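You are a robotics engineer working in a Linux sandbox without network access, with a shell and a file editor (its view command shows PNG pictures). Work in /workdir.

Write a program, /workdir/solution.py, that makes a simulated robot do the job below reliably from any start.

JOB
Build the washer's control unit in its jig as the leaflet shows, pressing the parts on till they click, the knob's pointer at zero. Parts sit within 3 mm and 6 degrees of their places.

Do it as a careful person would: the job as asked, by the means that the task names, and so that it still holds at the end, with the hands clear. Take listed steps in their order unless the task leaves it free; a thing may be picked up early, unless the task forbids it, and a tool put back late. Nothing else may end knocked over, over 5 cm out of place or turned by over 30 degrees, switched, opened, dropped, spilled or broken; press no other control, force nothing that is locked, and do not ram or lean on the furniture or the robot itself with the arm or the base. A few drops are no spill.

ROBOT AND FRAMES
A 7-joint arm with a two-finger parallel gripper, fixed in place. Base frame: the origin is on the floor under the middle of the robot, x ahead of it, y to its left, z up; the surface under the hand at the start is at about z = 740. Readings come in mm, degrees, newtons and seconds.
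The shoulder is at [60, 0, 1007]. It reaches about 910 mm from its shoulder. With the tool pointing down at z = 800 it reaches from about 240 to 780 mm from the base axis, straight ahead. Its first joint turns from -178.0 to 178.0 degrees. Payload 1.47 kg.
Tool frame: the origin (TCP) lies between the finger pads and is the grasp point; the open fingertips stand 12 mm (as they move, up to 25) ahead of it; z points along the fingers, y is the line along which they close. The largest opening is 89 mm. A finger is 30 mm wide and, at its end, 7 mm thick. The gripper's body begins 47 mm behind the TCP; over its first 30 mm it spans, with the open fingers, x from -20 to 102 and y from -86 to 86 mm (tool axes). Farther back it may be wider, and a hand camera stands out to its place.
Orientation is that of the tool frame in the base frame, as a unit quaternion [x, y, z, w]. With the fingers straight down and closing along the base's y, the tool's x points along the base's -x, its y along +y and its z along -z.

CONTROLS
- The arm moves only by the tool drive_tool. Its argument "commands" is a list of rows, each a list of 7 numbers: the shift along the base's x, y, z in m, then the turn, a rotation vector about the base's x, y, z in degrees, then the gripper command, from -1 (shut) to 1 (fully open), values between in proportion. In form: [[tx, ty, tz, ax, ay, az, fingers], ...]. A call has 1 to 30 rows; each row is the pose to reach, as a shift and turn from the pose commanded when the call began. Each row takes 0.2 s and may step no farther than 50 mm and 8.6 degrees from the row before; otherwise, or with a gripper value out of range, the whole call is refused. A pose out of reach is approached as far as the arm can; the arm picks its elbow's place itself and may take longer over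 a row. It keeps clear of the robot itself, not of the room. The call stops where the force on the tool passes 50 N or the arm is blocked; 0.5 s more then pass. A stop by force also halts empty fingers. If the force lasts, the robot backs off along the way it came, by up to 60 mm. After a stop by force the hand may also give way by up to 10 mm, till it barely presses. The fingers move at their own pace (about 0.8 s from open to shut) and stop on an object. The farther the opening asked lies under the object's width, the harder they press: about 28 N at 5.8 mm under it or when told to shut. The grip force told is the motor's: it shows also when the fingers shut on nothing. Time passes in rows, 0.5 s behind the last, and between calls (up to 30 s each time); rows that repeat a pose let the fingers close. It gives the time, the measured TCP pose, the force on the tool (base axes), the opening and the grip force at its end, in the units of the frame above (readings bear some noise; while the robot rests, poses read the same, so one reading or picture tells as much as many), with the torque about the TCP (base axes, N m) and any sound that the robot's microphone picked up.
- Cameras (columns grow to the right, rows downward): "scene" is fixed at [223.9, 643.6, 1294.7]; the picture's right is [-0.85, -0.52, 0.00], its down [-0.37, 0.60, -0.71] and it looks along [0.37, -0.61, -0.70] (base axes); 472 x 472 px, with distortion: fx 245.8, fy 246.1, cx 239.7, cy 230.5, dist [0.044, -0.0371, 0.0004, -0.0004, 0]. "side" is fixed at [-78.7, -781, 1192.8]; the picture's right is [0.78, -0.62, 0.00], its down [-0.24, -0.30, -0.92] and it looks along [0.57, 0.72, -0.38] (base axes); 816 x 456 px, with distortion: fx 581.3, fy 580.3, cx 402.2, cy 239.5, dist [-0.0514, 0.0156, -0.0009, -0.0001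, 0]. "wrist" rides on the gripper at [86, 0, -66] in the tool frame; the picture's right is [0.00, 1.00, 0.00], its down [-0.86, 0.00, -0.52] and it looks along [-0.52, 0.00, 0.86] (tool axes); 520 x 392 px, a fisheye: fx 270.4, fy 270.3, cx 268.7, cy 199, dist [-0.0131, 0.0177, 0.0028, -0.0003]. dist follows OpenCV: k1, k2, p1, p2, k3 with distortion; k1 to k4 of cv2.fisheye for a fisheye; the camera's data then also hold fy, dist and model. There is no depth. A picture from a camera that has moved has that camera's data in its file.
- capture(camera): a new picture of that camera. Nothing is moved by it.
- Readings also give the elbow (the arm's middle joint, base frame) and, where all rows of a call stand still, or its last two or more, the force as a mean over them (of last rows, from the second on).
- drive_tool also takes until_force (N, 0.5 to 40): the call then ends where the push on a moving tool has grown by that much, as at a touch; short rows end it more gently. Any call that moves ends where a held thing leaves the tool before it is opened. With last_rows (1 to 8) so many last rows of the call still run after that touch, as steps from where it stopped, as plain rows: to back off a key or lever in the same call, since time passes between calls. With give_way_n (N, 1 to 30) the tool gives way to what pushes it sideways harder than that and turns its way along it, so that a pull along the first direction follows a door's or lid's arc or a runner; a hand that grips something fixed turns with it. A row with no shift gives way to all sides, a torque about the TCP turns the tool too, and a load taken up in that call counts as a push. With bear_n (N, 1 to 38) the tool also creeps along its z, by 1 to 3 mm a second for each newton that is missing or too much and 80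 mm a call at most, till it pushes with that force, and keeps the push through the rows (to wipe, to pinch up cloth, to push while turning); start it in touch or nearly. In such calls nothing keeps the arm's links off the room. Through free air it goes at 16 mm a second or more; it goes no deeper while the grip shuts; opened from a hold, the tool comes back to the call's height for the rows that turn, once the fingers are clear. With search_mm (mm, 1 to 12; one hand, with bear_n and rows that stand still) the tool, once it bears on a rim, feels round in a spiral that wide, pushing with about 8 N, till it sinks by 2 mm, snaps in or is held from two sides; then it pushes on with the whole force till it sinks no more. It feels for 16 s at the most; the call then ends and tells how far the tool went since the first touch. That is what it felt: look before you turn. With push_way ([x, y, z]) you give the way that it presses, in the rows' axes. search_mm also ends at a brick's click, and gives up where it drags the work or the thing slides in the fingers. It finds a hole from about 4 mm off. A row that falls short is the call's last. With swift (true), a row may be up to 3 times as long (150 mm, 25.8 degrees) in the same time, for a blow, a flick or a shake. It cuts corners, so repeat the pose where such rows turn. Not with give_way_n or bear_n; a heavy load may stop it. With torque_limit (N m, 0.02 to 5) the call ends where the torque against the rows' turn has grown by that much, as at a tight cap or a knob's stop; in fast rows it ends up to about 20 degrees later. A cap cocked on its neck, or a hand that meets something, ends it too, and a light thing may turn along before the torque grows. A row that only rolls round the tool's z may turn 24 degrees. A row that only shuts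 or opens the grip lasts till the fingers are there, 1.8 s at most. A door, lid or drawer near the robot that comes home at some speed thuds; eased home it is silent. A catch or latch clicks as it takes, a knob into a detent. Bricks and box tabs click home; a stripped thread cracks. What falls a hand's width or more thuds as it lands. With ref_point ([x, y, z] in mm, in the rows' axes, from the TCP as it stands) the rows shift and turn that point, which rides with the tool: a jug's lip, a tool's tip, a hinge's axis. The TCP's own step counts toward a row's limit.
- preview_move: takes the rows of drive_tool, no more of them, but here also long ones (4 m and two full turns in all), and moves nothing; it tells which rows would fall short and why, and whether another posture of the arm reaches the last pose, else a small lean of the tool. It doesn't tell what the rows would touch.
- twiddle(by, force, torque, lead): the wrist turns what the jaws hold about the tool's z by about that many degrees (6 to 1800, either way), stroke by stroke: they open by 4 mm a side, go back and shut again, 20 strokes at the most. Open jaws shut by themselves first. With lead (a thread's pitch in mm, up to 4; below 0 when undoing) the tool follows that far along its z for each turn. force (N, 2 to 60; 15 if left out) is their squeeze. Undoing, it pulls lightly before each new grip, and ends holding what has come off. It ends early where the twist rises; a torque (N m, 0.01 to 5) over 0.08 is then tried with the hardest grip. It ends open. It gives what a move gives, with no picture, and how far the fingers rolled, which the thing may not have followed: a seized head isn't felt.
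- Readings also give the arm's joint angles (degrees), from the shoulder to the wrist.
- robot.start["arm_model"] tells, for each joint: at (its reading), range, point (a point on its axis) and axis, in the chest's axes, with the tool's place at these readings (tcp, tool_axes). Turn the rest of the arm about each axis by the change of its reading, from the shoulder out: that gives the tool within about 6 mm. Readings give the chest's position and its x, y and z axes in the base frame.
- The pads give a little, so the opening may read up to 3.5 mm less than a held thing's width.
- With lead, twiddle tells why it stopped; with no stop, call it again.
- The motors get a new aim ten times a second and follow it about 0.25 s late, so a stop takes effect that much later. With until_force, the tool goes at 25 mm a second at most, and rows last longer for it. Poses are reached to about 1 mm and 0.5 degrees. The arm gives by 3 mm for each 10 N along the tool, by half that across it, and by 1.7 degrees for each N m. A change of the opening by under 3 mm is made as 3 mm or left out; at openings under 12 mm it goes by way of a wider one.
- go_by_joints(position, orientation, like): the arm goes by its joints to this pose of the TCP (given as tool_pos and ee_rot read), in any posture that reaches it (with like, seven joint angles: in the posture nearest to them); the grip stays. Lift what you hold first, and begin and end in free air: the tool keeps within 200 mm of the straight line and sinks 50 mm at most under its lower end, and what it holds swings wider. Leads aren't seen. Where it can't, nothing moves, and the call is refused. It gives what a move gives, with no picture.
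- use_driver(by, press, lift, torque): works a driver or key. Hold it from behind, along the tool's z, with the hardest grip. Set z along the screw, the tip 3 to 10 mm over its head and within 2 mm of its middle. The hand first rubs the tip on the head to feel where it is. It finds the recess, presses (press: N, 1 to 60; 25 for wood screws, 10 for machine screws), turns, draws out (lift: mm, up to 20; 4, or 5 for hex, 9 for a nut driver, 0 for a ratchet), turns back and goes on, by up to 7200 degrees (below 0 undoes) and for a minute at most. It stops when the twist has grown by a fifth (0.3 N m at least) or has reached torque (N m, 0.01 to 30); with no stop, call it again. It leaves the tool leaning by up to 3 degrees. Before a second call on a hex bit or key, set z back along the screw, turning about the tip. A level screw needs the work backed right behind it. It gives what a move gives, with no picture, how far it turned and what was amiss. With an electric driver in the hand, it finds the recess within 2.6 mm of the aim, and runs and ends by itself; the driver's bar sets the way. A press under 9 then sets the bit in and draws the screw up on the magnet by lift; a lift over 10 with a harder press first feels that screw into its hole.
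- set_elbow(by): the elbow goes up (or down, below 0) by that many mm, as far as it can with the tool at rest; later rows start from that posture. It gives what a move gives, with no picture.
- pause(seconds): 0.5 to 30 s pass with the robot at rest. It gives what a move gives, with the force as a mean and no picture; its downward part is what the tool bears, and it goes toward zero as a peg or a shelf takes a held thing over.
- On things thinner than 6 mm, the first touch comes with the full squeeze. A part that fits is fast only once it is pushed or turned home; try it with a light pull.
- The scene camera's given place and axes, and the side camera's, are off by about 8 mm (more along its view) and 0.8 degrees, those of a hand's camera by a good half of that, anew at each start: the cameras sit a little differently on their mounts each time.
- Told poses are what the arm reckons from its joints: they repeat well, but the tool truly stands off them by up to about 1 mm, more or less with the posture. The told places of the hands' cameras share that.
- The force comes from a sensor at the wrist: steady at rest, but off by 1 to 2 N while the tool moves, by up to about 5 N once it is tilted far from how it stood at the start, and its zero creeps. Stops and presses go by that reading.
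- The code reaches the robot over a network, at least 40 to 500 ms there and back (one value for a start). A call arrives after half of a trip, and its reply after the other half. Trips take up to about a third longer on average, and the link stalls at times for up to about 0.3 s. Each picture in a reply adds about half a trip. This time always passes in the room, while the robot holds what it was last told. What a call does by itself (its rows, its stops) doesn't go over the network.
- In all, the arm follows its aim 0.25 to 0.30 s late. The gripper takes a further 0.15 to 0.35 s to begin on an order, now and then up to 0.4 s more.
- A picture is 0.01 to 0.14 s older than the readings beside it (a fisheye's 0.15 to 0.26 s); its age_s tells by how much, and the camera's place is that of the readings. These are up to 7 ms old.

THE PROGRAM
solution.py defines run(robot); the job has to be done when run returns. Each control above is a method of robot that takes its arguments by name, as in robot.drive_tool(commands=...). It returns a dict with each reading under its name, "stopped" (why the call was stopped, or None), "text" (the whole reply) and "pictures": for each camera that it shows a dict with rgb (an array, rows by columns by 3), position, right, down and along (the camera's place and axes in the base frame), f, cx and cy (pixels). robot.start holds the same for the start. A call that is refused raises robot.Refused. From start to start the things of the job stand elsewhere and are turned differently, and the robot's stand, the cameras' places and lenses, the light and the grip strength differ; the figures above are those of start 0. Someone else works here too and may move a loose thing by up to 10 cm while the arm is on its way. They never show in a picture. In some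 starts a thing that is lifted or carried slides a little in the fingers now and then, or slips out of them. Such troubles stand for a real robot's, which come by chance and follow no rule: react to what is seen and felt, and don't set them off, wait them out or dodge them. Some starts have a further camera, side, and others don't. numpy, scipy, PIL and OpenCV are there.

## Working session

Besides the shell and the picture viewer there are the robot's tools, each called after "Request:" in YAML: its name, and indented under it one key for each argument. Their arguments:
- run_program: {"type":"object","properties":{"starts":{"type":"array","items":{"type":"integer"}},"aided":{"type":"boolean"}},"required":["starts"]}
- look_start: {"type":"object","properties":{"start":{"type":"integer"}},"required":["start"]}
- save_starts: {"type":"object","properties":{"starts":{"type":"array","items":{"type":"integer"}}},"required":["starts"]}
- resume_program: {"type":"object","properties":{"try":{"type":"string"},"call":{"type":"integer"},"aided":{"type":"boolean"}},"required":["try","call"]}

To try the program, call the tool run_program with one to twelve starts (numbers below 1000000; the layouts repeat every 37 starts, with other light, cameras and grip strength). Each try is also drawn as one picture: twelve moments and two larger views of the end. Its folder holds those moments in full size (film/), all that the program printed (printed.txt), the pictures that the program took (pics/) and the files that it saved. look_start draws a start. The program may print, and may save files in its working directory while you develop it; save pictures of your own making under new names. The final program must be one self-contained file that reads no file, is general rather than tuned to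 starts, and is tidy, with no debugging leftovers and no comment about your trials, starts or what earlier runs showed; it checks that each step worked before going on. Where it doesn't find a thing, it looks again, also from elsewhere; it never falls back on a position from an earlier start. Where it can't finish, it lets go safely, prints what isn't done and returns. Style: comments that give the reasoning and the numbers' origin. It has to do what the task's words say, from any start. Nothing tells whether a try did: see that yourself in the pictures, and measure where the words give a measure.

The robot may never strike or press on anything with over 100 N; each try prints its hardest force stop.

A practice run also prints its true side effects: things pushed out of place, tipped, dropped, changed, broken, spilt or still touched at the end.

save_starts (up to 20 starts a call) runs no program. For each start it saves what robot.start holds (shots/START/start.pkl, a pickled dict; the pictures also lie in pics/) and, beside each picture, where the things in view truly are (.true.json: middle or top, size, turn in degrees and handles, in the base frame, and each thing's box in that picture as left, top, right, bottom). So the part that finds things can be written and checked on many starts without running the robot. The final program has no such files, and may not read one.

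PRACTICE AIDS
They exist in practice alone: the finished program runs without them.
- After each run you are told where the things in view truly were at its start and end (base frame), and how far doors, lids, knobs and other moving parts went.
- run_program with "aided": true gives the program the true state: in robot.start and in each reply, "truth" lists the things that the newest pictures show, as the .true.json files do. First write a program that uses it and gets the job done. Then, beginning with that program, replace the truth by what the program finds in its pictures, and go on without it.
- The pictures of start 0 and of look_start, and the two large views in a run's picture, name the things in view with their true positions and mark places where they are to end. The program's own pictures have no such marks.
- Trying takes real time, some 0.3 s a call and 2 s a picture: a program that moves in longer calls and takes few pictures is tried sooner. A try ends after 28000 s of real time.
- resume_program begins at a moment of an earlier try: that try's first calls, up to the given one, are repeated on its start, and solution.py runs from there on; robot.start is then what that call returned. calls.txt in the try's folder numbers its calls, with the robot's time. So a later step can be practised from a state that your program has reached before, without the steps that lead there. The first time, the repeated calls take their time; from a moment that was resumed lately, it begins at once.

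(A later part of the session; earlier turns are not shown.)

Request:
run_program:
  starts: [98,99,100,88,87,82,111,112]
  aided: true

```text
start 98: the program ran to its end; ended at 1031 s after 679 calls; force stops 0; side effects: none; picture: runs/026_start98/film.png
truly, at the start (base frame, mm): unit housing middle [45.0, 476.0, 748.0], turned 148.0 degrees; circuit board middle [65.0, 648.0, 750.0], turned 134.0 degrees; purple capacitor middle [439.0, 409.0, 749.0], turned 82.0 degrees; selector switch middle [712.0, 167.0, 751.0], turned -104.0 degrees; display module middle [486.0, 150.0, 748.0], turned -97.0 degrees; buzzer middle [544.0, 162.0, 748.0], turned 120.0 degrees; relay middle [630.0, -114.0, 748.0], turned 50.0 degrees; relay middle [231.0, 300.0, 748.0], turned 26.0 degrees; relay middle [453.0, 498.0, 748.0], turned -115.0 degrees; fascia middle [272.0, 685.0, 753.0], turned 160.0 degrees; display bezel middle [556.0, 51.0, 744.0], turned -61.0 degrees; dial ring middle [523.0, 411.0, 744.0], turned -65.0 degrees; programme knob middle [827.0, 133.0, 752.0], turned -35.0 degrees; red button cap middle [437.0, 16.0, 746.0], turned -127.0 degrees; grey button cap middle [311.0, 247.0, 746.0], turned -122.0 degrees; grey button cap middle [639.0, 156.0, 746.0], turned -175.0 degrees
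truly, at the end (base frame, mm): unit housing middle [358.0, 357.0, 759.0], turned -45.0 degrees; circuit board middle [365.0, 350.0, 767.0], turned -45.0 degrees; purple capacitor middle [289.0, 427.0, 768.0], turned -23.0 degrees; selector switch middle [313.0, 402.0, 777.0], turned -135.0 degrees; display module middle [365.0, 350.0, 768.0], turned -45.0 degrees; buzzer middle [392.0, 323.0, 767.0], turned -123.0 degrees; relay middle [443.0, 272.0, 768.0], turned -46.0 degrees; relay middle [409.0, 306.0, 768.0], turned 135.0 degrees; relay middle [426.0, 289.0, 768.0], turned 135.0 degrees; fascia middle [365.0, 350.0, 776.0], turned -45.0 degrees; display bezel middle [365.0, 350.0, 787.0], turned -45.0 degrees; dial ring middle [313.0, 402.0, 787.0], turned -63.0 degrees; programme knob middle [313.0, 402.0, 795.0], turned -44.0 degrees; red button cap middle [284.0, 431.0, 788.0], turned 172.0 degrees; grey button cap middle [397.0, 317.0, 788.0], turned -167.0 degrees; grey button cap middle [227.0, 55.0, 53.0], turned -18.0 degrees
Stopped: no grey cap was found. Not fitted: grey cap, green cap

start 99: the program ran to its end; ended at 986 s after 566 calls; force stops 0; side effects: none; picture: runs/026_start99/film.png
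truly, at the start (base frame, mm): unit housing middle [66.0, 511.0, 748.0], turned -63.0 degrees; circuit board middle [110.0, 637.0, 750.0], turned -49.0 degrees; purple capacitor middle [541.0, 268.0, 749.0], turned -41.0 degrees; selector switch middle [606.0, 377.0, 751.0], turned 63.0 degrees; display module middle [252.0, 369.0, 748.0], turned -47.0 degrees; buzzer middle [543.0, 198.0, 748.0], turned 129.0 degrees; relay middle [211.0, 320.0, 748.0], turned -175.0 degrees; relay middle [778.0, 148.0, 748.0], turned -28.0 degrees; relay middle [649.0, 308.0, 748.0], turned 90.0 degrees; fascia middle [245.0, 712.0, 753.0], turned 114.0 degrees; display bezel middle [340.0, 269.0, 744.0], turned -32.0 degrees; dial ring middle [562.0, 19.0, 744.0], turned -112.0 degrees; programme knob middle [534.0, 465.0, 752.0], turned -26.0 degrees; red button cap middle [455.0, 195.0, 746.0], turned 65.0 degrees; grey button cap middle [447.0, 239.0, 746.0], turned 109.0 degrees; grey button cap middle [581.0, 85.0, 746.0], turned -129.0 degrees
truly, at the end (base frame, mm): unit housing middle [358.0, 428.0, 759.0], turned -45.0 degrees; circuit board middle [365.0, 421.0, 767.0], turned -45.0 degrees; purple capacitor middle [288.0, 498.0, 768.0], turned -117.0 degrees; selector switch middle [313.0, 473.0, 777.0], turned -135.0 degrees; display module middle [365.0, 421.0, 768.0], turned -45.0 degrees; buzzer middle [392.0, 394.0, 767.0], turned -111.0 degrees; relay middle [409.0, 377.0, 768.0], turned -45.0 degrees; relay middle [443.0, 343.0, 768.0], turned 135.0 degrees; relay middle [426.0, 360.0, 768.0], turned -45.0 degrees; fascia middle [365.0, 421.0, 776.0], turned -45.0 degrees; display bezel middle [365.0, 421.0, 787.0], turned -45.0 degrees; dial ring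 middle [313.0, 473.0, 787.0], turned -157.0 degrees; programme knob middle [313.0, 473.0, 795.0], turned -44.0 degrees; red button cap middle [284.0, 502.0, 788.0], turned -10.0 degrees; grey button cap middle [413.0, 373.0, 788.0], turned -71.0 degrees; grey button cap middle [428.0, 357.0, 788.0], turned 6.0 degrees

start 100: the program ran to its end; ended at 847 s after 543 calls; force stops 0; side effects: none; picture: runs/026_start100/film.png
truly, at the start (base frame, mm): unit housing middle [-14.0, 626.0, 748.0], turned -35.0 degrees; circuit board middle [84.0, 716.0, 750.0], turned 132.0 degrees; purple capacitor middle [149.0, 436.0, 749.0], turned 178.0 degrees; selector switch middle [754.0, 147.0, 751.0], turned -120.0 degrees; display module middle [324.0, 262.0, 748.0], turned 27.0 degrees; buzzer middle [609.0, 78.0, 748.0], turned 5.0 degrees; relay middle [516.0, 235.0, 748.0], turned 127.0 degrees; relay middle [441.0, 287.0, 748.0], turned 27.0 degrees; relay middle [260.0, 310.0, 748.0], turned 63.0 degrees; fascia middle [299.0, 679.0, 753.0], turned -28.0 degrees; display bezel middle [492.0, 119.0, 744.0], turned -88.0 degrees; dial ring middle [510.0, 553.0, 744.0], turned 35.0 degrees; programme knob middle [564.0, 476.0, 752.0], turned 71.0 degrees; red button cap middle [602.0, 221.0, 746.0], turned -94.0 degrees; grey button cap middle [467.0, 476.0, 746.0], turned -35.0 degrees; grey button cap middle [318.0, 194.0, 746.0], turned -67.0 degrees
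truly, at the end (base frame, mm): unit housing middle [322.0, 463.0, 759.0], turned -45.0 degrees; circuit board middle [328.0, 457.0, 767.0], turned -45.0 degrees; purple capacitor middle [251.0, 534.0, 768.0], turned 43.0 degrees; selector switch middle [276.0, 509.0, 777.0], turned 45.0 degrees; display module middle [328.0, 457.0, 768.0], turned 135.0 degrees; buzzer middle [355.0, 430.0, 767.0], turned 141.0 degrees; relay middle [406.0, 379.0, 768.0], turned 135.0 degrees; relay middle [389.0, 396.0, 768.0], turned 135.0 degrees; relay middle [372.0, 413.0, 768.0], turned 134.0 degrees; fascia middle [182.0, 604.0, 769.0], turned -161.0 degrees; display bezel middle [492.0, 119.0, 744.0], turned -88.0 degrees; dial ring middle [510.0, 553.0, 744.0], turned 35.0 degrees; programme knob middle [564.0, 476.0, 752.0], turned 71.0 degrees; red button cap middle [602.0, 221.0, 746.0], turned -94.0 degrees; grey button cap middle [467.0, 476.0, 746.0], turned -35.0 degrees; grey button cap middle [318.0, 194.0, 746.0], turned -67.0 degrees
Stopped: no fascia was found. Not fitted: fascia, dial ring, display bezel, programme knob, red cap, grey cap, grey cap, grey cap, green cap

start 88: the program ran to its end; ended at 1013 s after 573 calls; force stops 0; side effects: none; picture: runs/026_start88/film.png
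truly, at the start (base frame, mm): unit housing middle [353.0, 431.0, 748.0], turned -90.0 degrees; circuit board middle [483.0, 407.0, 750.0], turned -85.0 degrees; purple capacitor middle [354.0, 247.0, 749.0], turned 76.0 degrees; selector switch middle [335.0, -11.0, 751.0], turned 168.0 degrees; display module middle [453.0, -259.0, 748.0], turned 177.0 degrees; buzzer middle [591.0, -14.0, 748.0], turned 114.0 degrees; relay middle [332.0, -183.0, 748.0], turned 86.0 degrees; relay middle [397.0, 181.0, 748.0], turned -90.0 degrees; relay middle [492.0, -368.0, 748.0], turned 21.0 degrees; fascia middle [615.0, 459.0, 753.0], turned 109.0 degrees; display bezel middle [427.0, -186.0, 744.0], turned 48.0 degrees; dial ring middle [688.0, -420.0, 744.0], turned 57.0 degrees; programme knob middle [665.0, -90.0, 752.0], turned -80.0 degrees; red button cap middle [657.0, 171.0, 746.0], turned -63.0 degrees; grey button cap middle [523.0, -273.0, 746.0], turned -2.0 degrees; grey button cap middle [347.0, -80.0, 746.0], turned -1.0 degrees
truly, at the end (base frame, mm): unit housing middle [505.0, 99.0, 759.0], turned -90.0 degrees; circuit board middle [505.0, 90.0, 767.0], turned -90.0 degrees; purple capacitor middle [506.0, 199.0, 768.0], turned -59.0 degrees; selector switch middle [505.0, 164.0, 777.0], turned 179.0 degrees; display module middle [505.0, 90.0, 768.0], turned -90.0 degrees; buzzer middle [504.0, 52.0, 767.0], turned -141.0 degrees; relay middle [504.0, 4.0, 768.0], turned -90.0 degrees; relay middle [504.0, 28.0, 768.0], turned 90.0 degrees; relay middle [504.0, -20.0, 768.0], turned -90.0 degrees; fascia middle [505.0, 90.0, 776.0], turned -90.0 degrees; display bezel middle [505.0, 90.0, 787.0], turned 90.0 degrees; dial ring middle [505.0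, 164.0, 787.0], turned -38.0 degrees; programme knob middle [505.0, 164.0, 795.0], turned -91.0 degrees; red button cap middle [505.0, 204.0, 788.0], turned 117.0 degrees; grey button cap middle [505.0, 22.0, 788.0], turned 103.0 degrees; grey button cap middle [505.0, 44.0, 788.0], turned 104.0 degrees

start 87: the program ran to its end; ended at 936 s after 593 calls; force stops 0; side effects: none; picture: runs/026_start87/film.png
truly, at the start (base frame, mm): unit housing middle [58.0, 547.0, 748.0], turned -50.0 degrees; circuit board middle [164.0, 620.0, 750.0], turned 152.0 degrees; purple capacitor middle [351.0, 188.0, 749.0], turned -100.0 degrees; selector switch middle [651.0, 156.0, 751.0], turned -93.0 degrees; display module middle [712.0, 51.0, 748.0], turned 54.0 degrees; buzzer middle [423.0, 100.0, 748.0], turned -39.0 degrees; relay middle [497.0, 159.0, 748.0], turned 24.0 degrees; relay middle [356.0, 324.0, 748.0], turned -137.0 degrees; relay middle [589.0, 372.0, 748.0], turned 140.0 degrees; fascia middle [195.0, 785.0, 753.0], turned 140.0 degrees; display bezel middle [834.0, 117.0, 744.0], turned 53.0 degrees; dial ring middle [819.0, 357.0, 744.0], turned -27.0 degrees; programme knob middle [544.0, 258.0, 752.0], turned -167.0 degrees; red button cap middle [460.0, 501.0, 746.0], turned -6.0 degrees; grey button cap middle [752.0, 150.0, 746.0], turned 73.0 degrees; grey button cap middle [643.0, 27.0, 746.0], turned 92.0 degrees
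truly, at the end (base frame, mm): unit housing middle [393.0, 393.0, 759.0], turned -45.0 degrees; circuit board middle [400.0, 386.0, 767.0], turned -45.0 degrees; purple capacitor middle [324.0, 463.0, 768.0], turned -161.0 degrees; selector switch middle [348.0, 438.0, 777.0], turned -135.0 degrees; display module middle [400.0, 386.0, 768.0], turned 135.0 degrees; buzzer middle [427.0, 359.0, 767.0], turned 97.0 degrees; relay middle [478.0, 307.0, 768.0], turned 135.0 degrees; relay middle [444.0, 342.0, 768.0], turned -45.0 degrees; relay middle [461.0, 324.0, 768.0], turned -45.0 degrees; fascia middle [400.0, 386.0, 776.0], turned -45.0 degrees; display bezel middle [400.0, 386.0, 787.0], turned 135.0 degrees; dial ring middle [348.0, 438.0, 787.0], turned -46.0 degrees; programme knob middle [348.0, 438.0, 795.0], turned -45.0 degrees; red button cap middle [319.0, 466.0, 788.0], turned -51.0 degrees; grey button cap middle [464.0, 322.0, 788.0], turned 73.0 degrees; grey button cap middle [448.0, 338.0, 788.0], turned -133.0 degrees

start 82: the program ran to its end; ended at 816 s after 538 calls; force stops 0; side effects: none; picture: runs/026_start82/film.png
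truly, at the start (base frame, mm): unit housing middle [365.0, 544.0, 748.0], turned -92.0 degrees; circuit board middle [394.0, 277.0, 750.0], turned 6.0 degrees; purple capacitor middle [586.0, -347.0, 749.0], turned -17.0 degrees; selector switch middle [340.0, 185.0, 751.0], turned 148.0 degrees; display module middle [338.0, -69.0, 748.0], turned 94.0 degrees; buzzer middle [546.0, -195.0, 748.0], turned 40.0 degrees; relay middle [323.0, 128.0, 748.0], turned -107.0 degrees; relay middle [393.0, -399.0, 748.0], turned -84.0 degrees; relay middle [612.0, 30.0, 748.0], turned 76.0 degrees; fascia middle [607.0, 468.0, 753.0], turned 32.0 degrees; display bezel middle [599.0, -92.0, 744.0], turned -50.0 degrees; dial ring middle [296.0, 73.0, 744.0], turned 5.0 degrees; programme knob middle [735.0, -257.0, 752.0], turned 38.0 degrees; red button cap middle [380.0, -308.0, 746.0], turned 169.0 degrees; grey button cap middle [339.0, -440.0, 746.0], turned 109.0 degrees; grey button cap middle [536.0, 78.0, 746.0], turned -162.0 degrees
truly, at the end (base frame, mm): unit housing middle [455.0, 100.0, 759.0], turned -90.0 degrees; circuit board middle [455.0, 90.0, 767.0], turned -90.0 degrees; purple capacitor middle [455.0, 199.0, 768.0], turned -106.0 degrees; selector switch middle [455.0, 164.0, 777.0], turned 0.0 degrees; display module middle [455.0, 90.0, 767.0], turned 90.0 degrees; buzzer middle [455.0, 52.0, 767.0], turned -141.0 degrees; relay middle [456.0, 4.0, 768.0], turned 90.0 degrees; relay middle [456.0, -20.0, 768.0], turned 91.0 degrees; relay middle [456.0, 28.0, 768.0], turned -90.0 degrees; fascia middle [455.0, 90.0, 776.0], turned -90.0 degrees; display bezel middle [455.0, 90.0, 787.0], turned 90.0 degrees; dial ring middle [455.0, 164.0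, 787.0], turned -161.0 degrees; programme knob middle [455.0, 164.0, 795.0], turned -90.0 degrees; red button cap middle [455.0, 204.0, 788.0], turned 78.0 degrees; grey button cap middle [455.0, 0.0, 788.0], turned -11.0 degrees; grey button cap middle [455.0, 44.0, 788.0], turned -71.0 degrees

start 111: the program ran to its end; ended at 1021 s after 589 calls; force stops 0; side effects: none; picture: runs/026_start111/film.png
truly, at the start (base frame, mm): unit housing middle [369.0, 383.0, 748.0], turned -81.0 degrees; circuit board middle [633.0, 288.0, 750.0], turned -90.0 degrees; purple capacitor middle [289.0, -95.0, 749.0], turned -39.0 degrees; selector switch middle [383.0, -198.0, 751.0], turned -52.0 degrees; display module middle [330.0, -403.0, 748.0], turned 121.0 degrees; buzzer middle [374.0, -266.0, 748.0], turned 59.0 degrees; relay middle [277.0, 116.0, 748.0], turned 42.0 degrees; relay middle [512.0, -169.0, 748.0], turned 64.0 degrees; relay middle [549.0, -402.0, 748.0], turned -109.0 degrees; fascia middle [521.0, 348.0, 753.0], turned -78.0 degrees; display bezel middle [443.0, -296.0, 744.0], turned -121.0 degrees; dial ring middle [314.0, -34.0, 744.0], turned 108.0 degrees; programme knob middle [459.0, -220.0, 752.0], turned 119.0 degrees; red button cap middle [431.0, -166.0, 746.0], turned -44.0 degrees; grey button cap middle [582.0, -118.0, 746.0], turned -96.0 degrees; grey button cap middle [313.0, 19.0, 746.0], turned -167.0 degrees
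truly, at the end (base frame, mm): unit housing middle [455.0, 49.0, 759.0], turned -90.0 degrees; circuit board middle [455.0, 39.0, 767.0], turned -90.0 degrees; purple capacitor middle [456.0, 148.0, 768.0], turned -115.0 degrees; selector switch middle [455.0, 113.0, 777.0], turned 180.0 degrees; display module middle [455.0, 39.0, 768.0], turned -90.0 degrees; buzzer middle [455.0, 1.0, 767.0], turned -92.0 degrees; relay middle [454.0, -47.0, 768.0], turned 90.0 degrees; relay middle [454.0, -23.0, 768.0], turned -91.0 degrees; relay middle [454.0, -71.0, 768.0], turned 90.0 degrees; fascia middle [455.0, 39.0, 776.0], turned -90.0 degrees; display bezel middle [455.0, 39.0, 787.0], turned -90.0 degrees; dial ring middle [455.0, 113.0, 787.0], turned 6.0 degrees; programme knob middle [455.0, 113.0, 795.0], turned -91.0 degrees; red button cap middle [455.0, 153.0, 788.0], turned -44.0 degrees; grey button cap middle [454.0, -51.0, 788.0], turned 69.0 degrees; grey button cap middle [455.0, -7.0, 788.0], turned -78.0 degrees

start 112: the program ran to its end; ended at 1045 s after 705 calls; force stops 0; side effects: none; picture: runs/026_start112/film.png
truly, at the start (base frame, mm): unit housing middle [417.0, 480.0, 748.0], turned -76.0 degrees; circuit board middle [544.0, 502.0, 750.0], turned -95.0 degrees; purple capacitor middle [427.0, -155.0, 749.0], turned 51.0 degrees; selector switch middle [708.0, 24.0, 751.0], turned -35.0 degrees; display module middle [501.0, -254.0, 748.0], turned 98.0 degrees; buzzer middle [553.0, -300.0, 748.0], turned 17.0 degrees; relay middle [453.0, -361.0, 748.0], turned 141.0 degrees; relay middle [439.0, -116.0, 748.0], turned -21.0 degrees; relay middle [676.0, 117.0, 748.0], turned -138.0 degrees; fascia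 middle [744.0, 506.0, 753.0], turned -175.0 degrees; display bezel middle [397.0, -361.0, 744.0], turned 132.0 degrees; dial ring middle [435.0, 173.0, 744.0], turned -103.0 degrees; programme knob middle [808.0, -236.0, 752.0], turned -56.0 degrees; red button cap middle [692.0, -96.0, 746.0], turned 148.0 degrees; grey button cap middle [632.0, -79.0, 746.0], turned -95.0 degrees; grey button cap middle [517.0, -367.0, 746.0], turned 107.0 degrees
truly, at the end (base frame, mm): unit housing middle [556.0, 151.0, 759.0], turned -90.0 degrees; circuit board middle [556.0, 141.0, 767.0], turned -90.0 degrees; purple capacitor middle [556.0, 250.0, 768.0], turned -24.0 degrees; selector switch middle [556.0, 215.0, 777.0], turned 90.0 degrees; display module middle [556.0, 141.0, 768.0], turned -90.0 degrees; buzzer middle [556.0, 103.0, 767.0], turned -148.0 degrees; relay middle [556.0, 31.0, 768.0], turned -90.0 degrees; relay middle [556.0, 55.0, 768.0], turned 90.0 degrees; relay middle [556.0, 79.0, 768.0], turned -90.0 degrees; fascia middle [556.0, 141.0, 776.0], turned -90.0 degrees; display bezel middle [556.0, 141.0, 787.0], turned -90.0 degrees; dial ring middle [556.0, 215.0, 787.0], turned -57.0 degrees; programme knob middle [556.0, 215.0, 795.0], turned -91.0 degrees; red button cap middle [556.0, 255.0, 788.0], turned 58.0 degrees; grey button cap middle [556.0, 73.0, 788.0], turned -4.0 degrees; grey button cap middle [556.0, 51.0, 788.0], turned -133.0 degrees
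```

```bash
cd /workdir; for s in 98 100; do echo "## $s"; tac runs/026_start$s/log.txt | sed '/=====/q' | tac | grep -v "^ *File\|^    \|Traceback" | sed -E 's/ +/ /g' | cut -c1-125 | head -14; done; python3 dev/t_hover.py '026_*' | cut -c1-100 | head -8; python3 dev/t_final.py '026_*' | head -2; grep -c ' search ' runs/026_*/log.txt | cut -d: -f2 | tr '\n' ' '
```

```text
## 98
 918.9 c576 v114 ===== grey cap 90
 955.0 c610 v125 stock 1 (<green cap [626.7 329.7] 0 b=0.73>)
 955.0 c610 v125 !! REFUSED it found no way there; nothing moved [ 187.22 -308.97 982.34] [-67.74 -39.22 0. 152.44 0.22 52.79
 997.0 c644 v136 stock 1 (<green cap [626.6 330.1] 0 b=0.70>)
1030.4 c677 v147 stock 1 (<green cap [627.4 329.8] 0 b=0.70>)
<run_path>.Stuck: no grey cap was found

1030.4 c677 v147 END 758.82 51.20
## 100
 587.0 c357 v73 ===== fascia 0
 591.2 c360 v74 refitted <fascia [299. 678.6] -28 b=0.67> 0.67
 591.2 c360 v74 seen fascia <fascia [299. 678.6] -28 b=0.67> (<shift yaw -208 lean 0/-8> ([[197.1 645.5 739.9]] [[197.1 645.5
 597.9 c363 v74 gripped 60.10 59 28.20 [-0.34 0.21 -0.01]
 597.9 c364 v74 truth in tool fascia [-0.29 -0.69 -0.53] 0.33 0
 597.9 c364 v75 held [-0.56 -0.14 -0.42] [-0. 0.01 0.01] 0.89
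 600.5 c365 !! stopped in row 5: the held thing left the tool; the commanded pose is now the measured one [] 0.0
 600.5 c365 v75 DROPPED [299.55 678.9 870.54] [-178.28 136.82 130.62]
 618.7 c378 v79 stray <fascia [314.9 708.8] -30 b=0.53> () [ -0.01 0. 1. 738.39]
 659.3 c412 v90 stock 9 (<fascia [312.4 704.2] -30 b=0.74> <display bezel [492.4 118.7] 92 b=0.65> <grey cap [318. 193.9] 0 b
 670.9 c416 v91 refitted <fascia [312.2 703.1] -30 b=0.56> 0.56
 670.9 c416 v91 seen fascia <fascia [312.2 703.1] -30 b=0.56> (<shift yaw -30 lean 0/8> ([[ 97.6 538.6 739.9]] [[ 97.6 538.6 
 677.5 c419 v91 gripped 60.10 59 27.80 [ 0.04 0.61 -0.3 ]
 677.5 c420 v91 truth in tool fascia [-0.74 -0.34 0.46] -0.14 0
start100 est-truth [-0.5  0.1] seen = c + w.x: [ 1.9 -1.6 -2.1] res 0.4 sd 1.1
start111 est-truth [0.2 0.2] seen = c + w.x: [-0.3 -0.7 -0.1] res 1.0 sd 1.1
start112 est-truth [0.1 0. ] seen = c + w.x: [-0.8  0.3 -0.1] res 0.4 sd 0.4
_start82 est-truth [0.4 0.2] seen = c + w.x: [-0.2 -0.1 -0.1] res 0.5 sd 0.5
_start87 est-truth [0.1 0. ] seen = c + w.x: [-0.3  0.1 -0.1] res 0.4 sd 0.4
_start88 est-truth [-0.2  0.6] seen = c + w.x: [-0.1  0.1  0. ] res 0.4 sd 0.4
_start98 est-truth [-0.2  0.3] seen = c + w.x: [ 0.1  0.1 -0.2] res 0.3 sd 0.4
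_start99 est-truth [-0.1 -0.1] seen = c + w.x: [-0.2 -0.1 -0.3] res 0.3 sd 0.4
axis 0 final =  [-0.04  0.  ] res 0.45 sd 0.45 held sd 0.44 110
axis 1 final =  [-0.09 -0.45] res 0.84 sd 0.84 held sd 0.17 110
0 0 0 0 0 1 0 0 
```

```bash
cd /workdir; grep -A9 "677.5 c420 v91 truth" runs/026_start100/log.txt | sed -E 's/ +/ /g' | cut -c1-130; echo; grep -E "=====|DROPPED|footprint|stray|NOTE|!!|descent|examined|laid|SLID|looked round| stock" runs/026_start98/log.txt | grep -v REFUSED | awk '/=====/{h=$0; next} {if(h){print h; h=""} print}' | sed -E 's/ +/ /g' | cut -c1-110 | tail -16; grep -c . runs/026_start98/log.txt
```

```text
 695.1 c432 v81 stray None () None
 709.9 c442 v85 examined 3 <programme knob [559. 173.6] -153 b=0.64>
 749.5 c466 v89 ===== red cap -114
 761.7 c476 v93 examined 3 <red cap [436.5 16. ] 0 b=0.69>
 831.5 c522 v101 ===== grey cap 68
 846.8 c530 v102 DROPPED [412.68 301.39 868.7 ] [ 68.81 0.08 128.6 ]
 852.6 c533 !! None ['heard: thud, thud, thud, thud'] 88.7
 855.3 c537 v104 looked round (<grey cap [635.2 -37.9] 0 b=0.52>)
 865.0 c543 v106 footprint None
 865.0 c543 v106 stray None () None
 879.9 c553 v110 examined 3 <grey cap [635.1 -38.2] 0 b=0.54>
 918.9 c576 v114 ===== grey cap 90
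 955.0 c610 v125 stock 1 (<green cap [626.7 329.7] 0 b=0.73>)
 997.0 c644 v136 stock 1 (<green cap [626.6 330.1] 0 b=0.70>)
1030.4 c677 v147 stock 1 (<green cap [627.4 329.8] 0 b=0.70>)
1030.4 c677 v147 NOTE Traceback (most recent call last):
257
```

```bash
cd /workdir; tail -n 16 runs/026_start100/log.txt | grep -v "^ *File\|^    [a-z~^]" | head -0; awk '$1+0>677.6' runs/026_start100/log.txt | grep -E '^ *[0-9]' | sed -E 's/ +/ /g' | cut -c1-130 | head -10; cat > /tmp/drops.py <<'E'
import re,glob,numpy as np,pickle
vec=lambda s:np.array(s.split(),float)
n=0;over=0;rows=[]
for run in sorted(glob.glob('/workdir/runs/0[12]*')):
    if run.split('/')[-1][:3] not in ('018','022','024','025','026'): continue
    L=open(run+'/log.txt').read().splitlines(); n+=1; part=''
    for i,l in enumerate(L):
        if '=====' in l: part=l.split('===== ')[1]
        if 'DROPPED' in l:
            m=re.findall(r'\[(.*?)\]',l)
            if len(m)<2: continue
            j=vec(m[1]); prev=[x for x in L[:i] if 'gripped' in x][-1]
            rows.append((run[-11:],part[:8],j.round(0),float(l.split()[0])-float(prev.split()[0])))
print(n,'runs',len(rows),'drops')
print('; '.join(f'{p} ({j[0]:.0f},{j[1]:.0f},{j[2]:.0f}) {t:.0f}s' for r,p,j,t in rows))
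E
python3 /tmp/drops.py
```

```text
 683.4 c422 !! the held thing left the tool; the commanded pose is now the measured one ['heard: thud'] 39.5
 683.4 c422 v92 DROPPED [165.65 619.12 877.44] [-230.53 -0.19 137.53]
 713.6 c441 v98 stray None () None
 754.1 c475 v109 stock 9 (<display bezel [492.6 119.1] 92 b=0.67> <grey cap [317.6 194.3] 0 b=0.56> <grey cap [301.7 323.1] 0 b=0.
 754.1 c475 v109 !! REFUSED it found no way there; nothing moved [ 195.27 -303.06 977.8 ] [-65.74 -39.58 0. 153.36 -0.39 52.23 1.4
 804.0 c509 v120 stock 9 (<display bezel [492.6 119.1] 93 b=0.70> <grey cap [318. 194.] 0 b=0.62> <grey cap [301.9 323.7] 0 b=0.60
 846.2 c542 v131 stock 8 (<display bezel [492.8 119.3] 92 b=0.78> <grey cap [318.1 194.1] 0 b=0.56> <grey cap [301.3 323.7] 0 b=0.
 846.2 c542 v131 NOTE Traceback (most recent call last):
 846.2 c542 v131 END 577.36 68.54Traceback (most recent call last):
  File "/tmp/drops.py", line 12, in <module>
    j=vec(m[1]); prev=[x for x in L[:i] if 'gripped' in x][-1]
  File "/tmp/drops.py", line 2, in <lambda>
    vec=lambda s:np.array(s.split(),float)
                 ~~~~~~~~^^^^^^^^^^^^^^^^^
ValueError: could not convert string to float: '[455.7'
```

```bash
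cd /workdir
cat > dev/t_drops.py <<'E'
import re,glob,numpy as np,pickle
vec=lambda s:np.array(s.replace('[',' ').split(),float)
n=0;rows=[]
for run in sorted(glob.glob('/workdir/runs/0[12]*')):
    if run.split('/')[-1][:3] not in ('018','022','024','025','026'): continue
    L=open(run+'/log.txt').read().splitlines(); n+=1; part=''; calls=open(run+'/calls.txt').read().splitlines()
    for i,l in enumerate(L):
        if '=====' in l: part=l.split('===== ')[1]
        if 'DROPPED' in l:
            m=re.findall(r'\[(.*?)\]',l)
            if len(m)<2: continue
            p,j=vec(m[0]),vec(m[1]); g=[x for x in L[:i] if 'gripped' in x][-1]; c=int(re.search(r' c(\d+)',l).group(1))
            nxt=[x for x in L[i:] if (' seen ' in x or 'examined' in x) and '<' in x][:1]
            d=np.linalg.norm(vec(re.search(r'\[(.*?)\]',nxt[0]).group(1))-p[:2]) if nxt else -1
            kind=[x.split()[-1][:5] for x in calls if x.startswith(f'{c}:')]
            rows.append((part[:6],int(abs(j[0])<150 and abs(j[1])<57),kind[0] if kind else '?',round(float(l.split()[0])-float(g.split()[0])),round(d),'LYING' in nxt[0] if nxt else None,'!!' in L[i-1]))
print(n,'runs',len(rows),'drops')
for k in sorted({r[0] for r in rows}): print(k,' '.join(f"[{'JIG ' if r[1] else ''}{r[2]} {r[3]}s {r[4]}mm{' L' if r[5] else ''}]" for r in rows if r[0]==k))
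E
python3 dev/t_drops.py
```

```text
52 runs 37 drops
buzzer [? 3s 20mm L] [? 4s 27mm L]
capaci [? 3s 45mm]
circui [? 2s 7mm] [? 2s 40mm] [? 4s 42mm] [? 2s 39mm] [? 4s 2mm]
dial r [? 3s 12mm]
displa [? 3s 9mm] [? 3s 20mm]
fascia [? 2s 3mm] [? 4s 22mm] [? 3s 27mm] [? 6s -1mm]
green  [? 4s 210mm] [? 2s 58mm L] [? 5s 22mm] [? 4s 72mm L]
grey c [? 4s 83mm] [? 5s 31mm L] [JIG ? 4s 266mm] [? 4s 140mm L] [? 5s 77mm L] [JIG ? 5s 406mm]
housin [? 6s -1mm] [? 2s 5mm] [? 2s 3mm] [JIG ? 6s 247mm]
progra [? 3s 54mm]
red ca [? 4s 110mm L]
relay  [? 3s 35mm] [? 3s 9mm] [JIG ? 4s 279mm L] [? 4s 11mm] [? 3s 70mm L]
select [? 2s 3mm]
```

```bash
cd /workdir && ls && wc -l src/*.py
```

```text
__pycache__
dev
pics
runs
shots
solution.py
src
start0
tmp
    28 src/a_head.py
    74 src/b_geom.py
   148 src/c_shape.py
   100 src/d_view.py
   176 src/e_fit.py
   134 src/f_parts.py
   419 src/g_bench.py
   169 src/h_kin.py
   284 src/i_plan.py
   573 src/j_build.py
  2105 total
```

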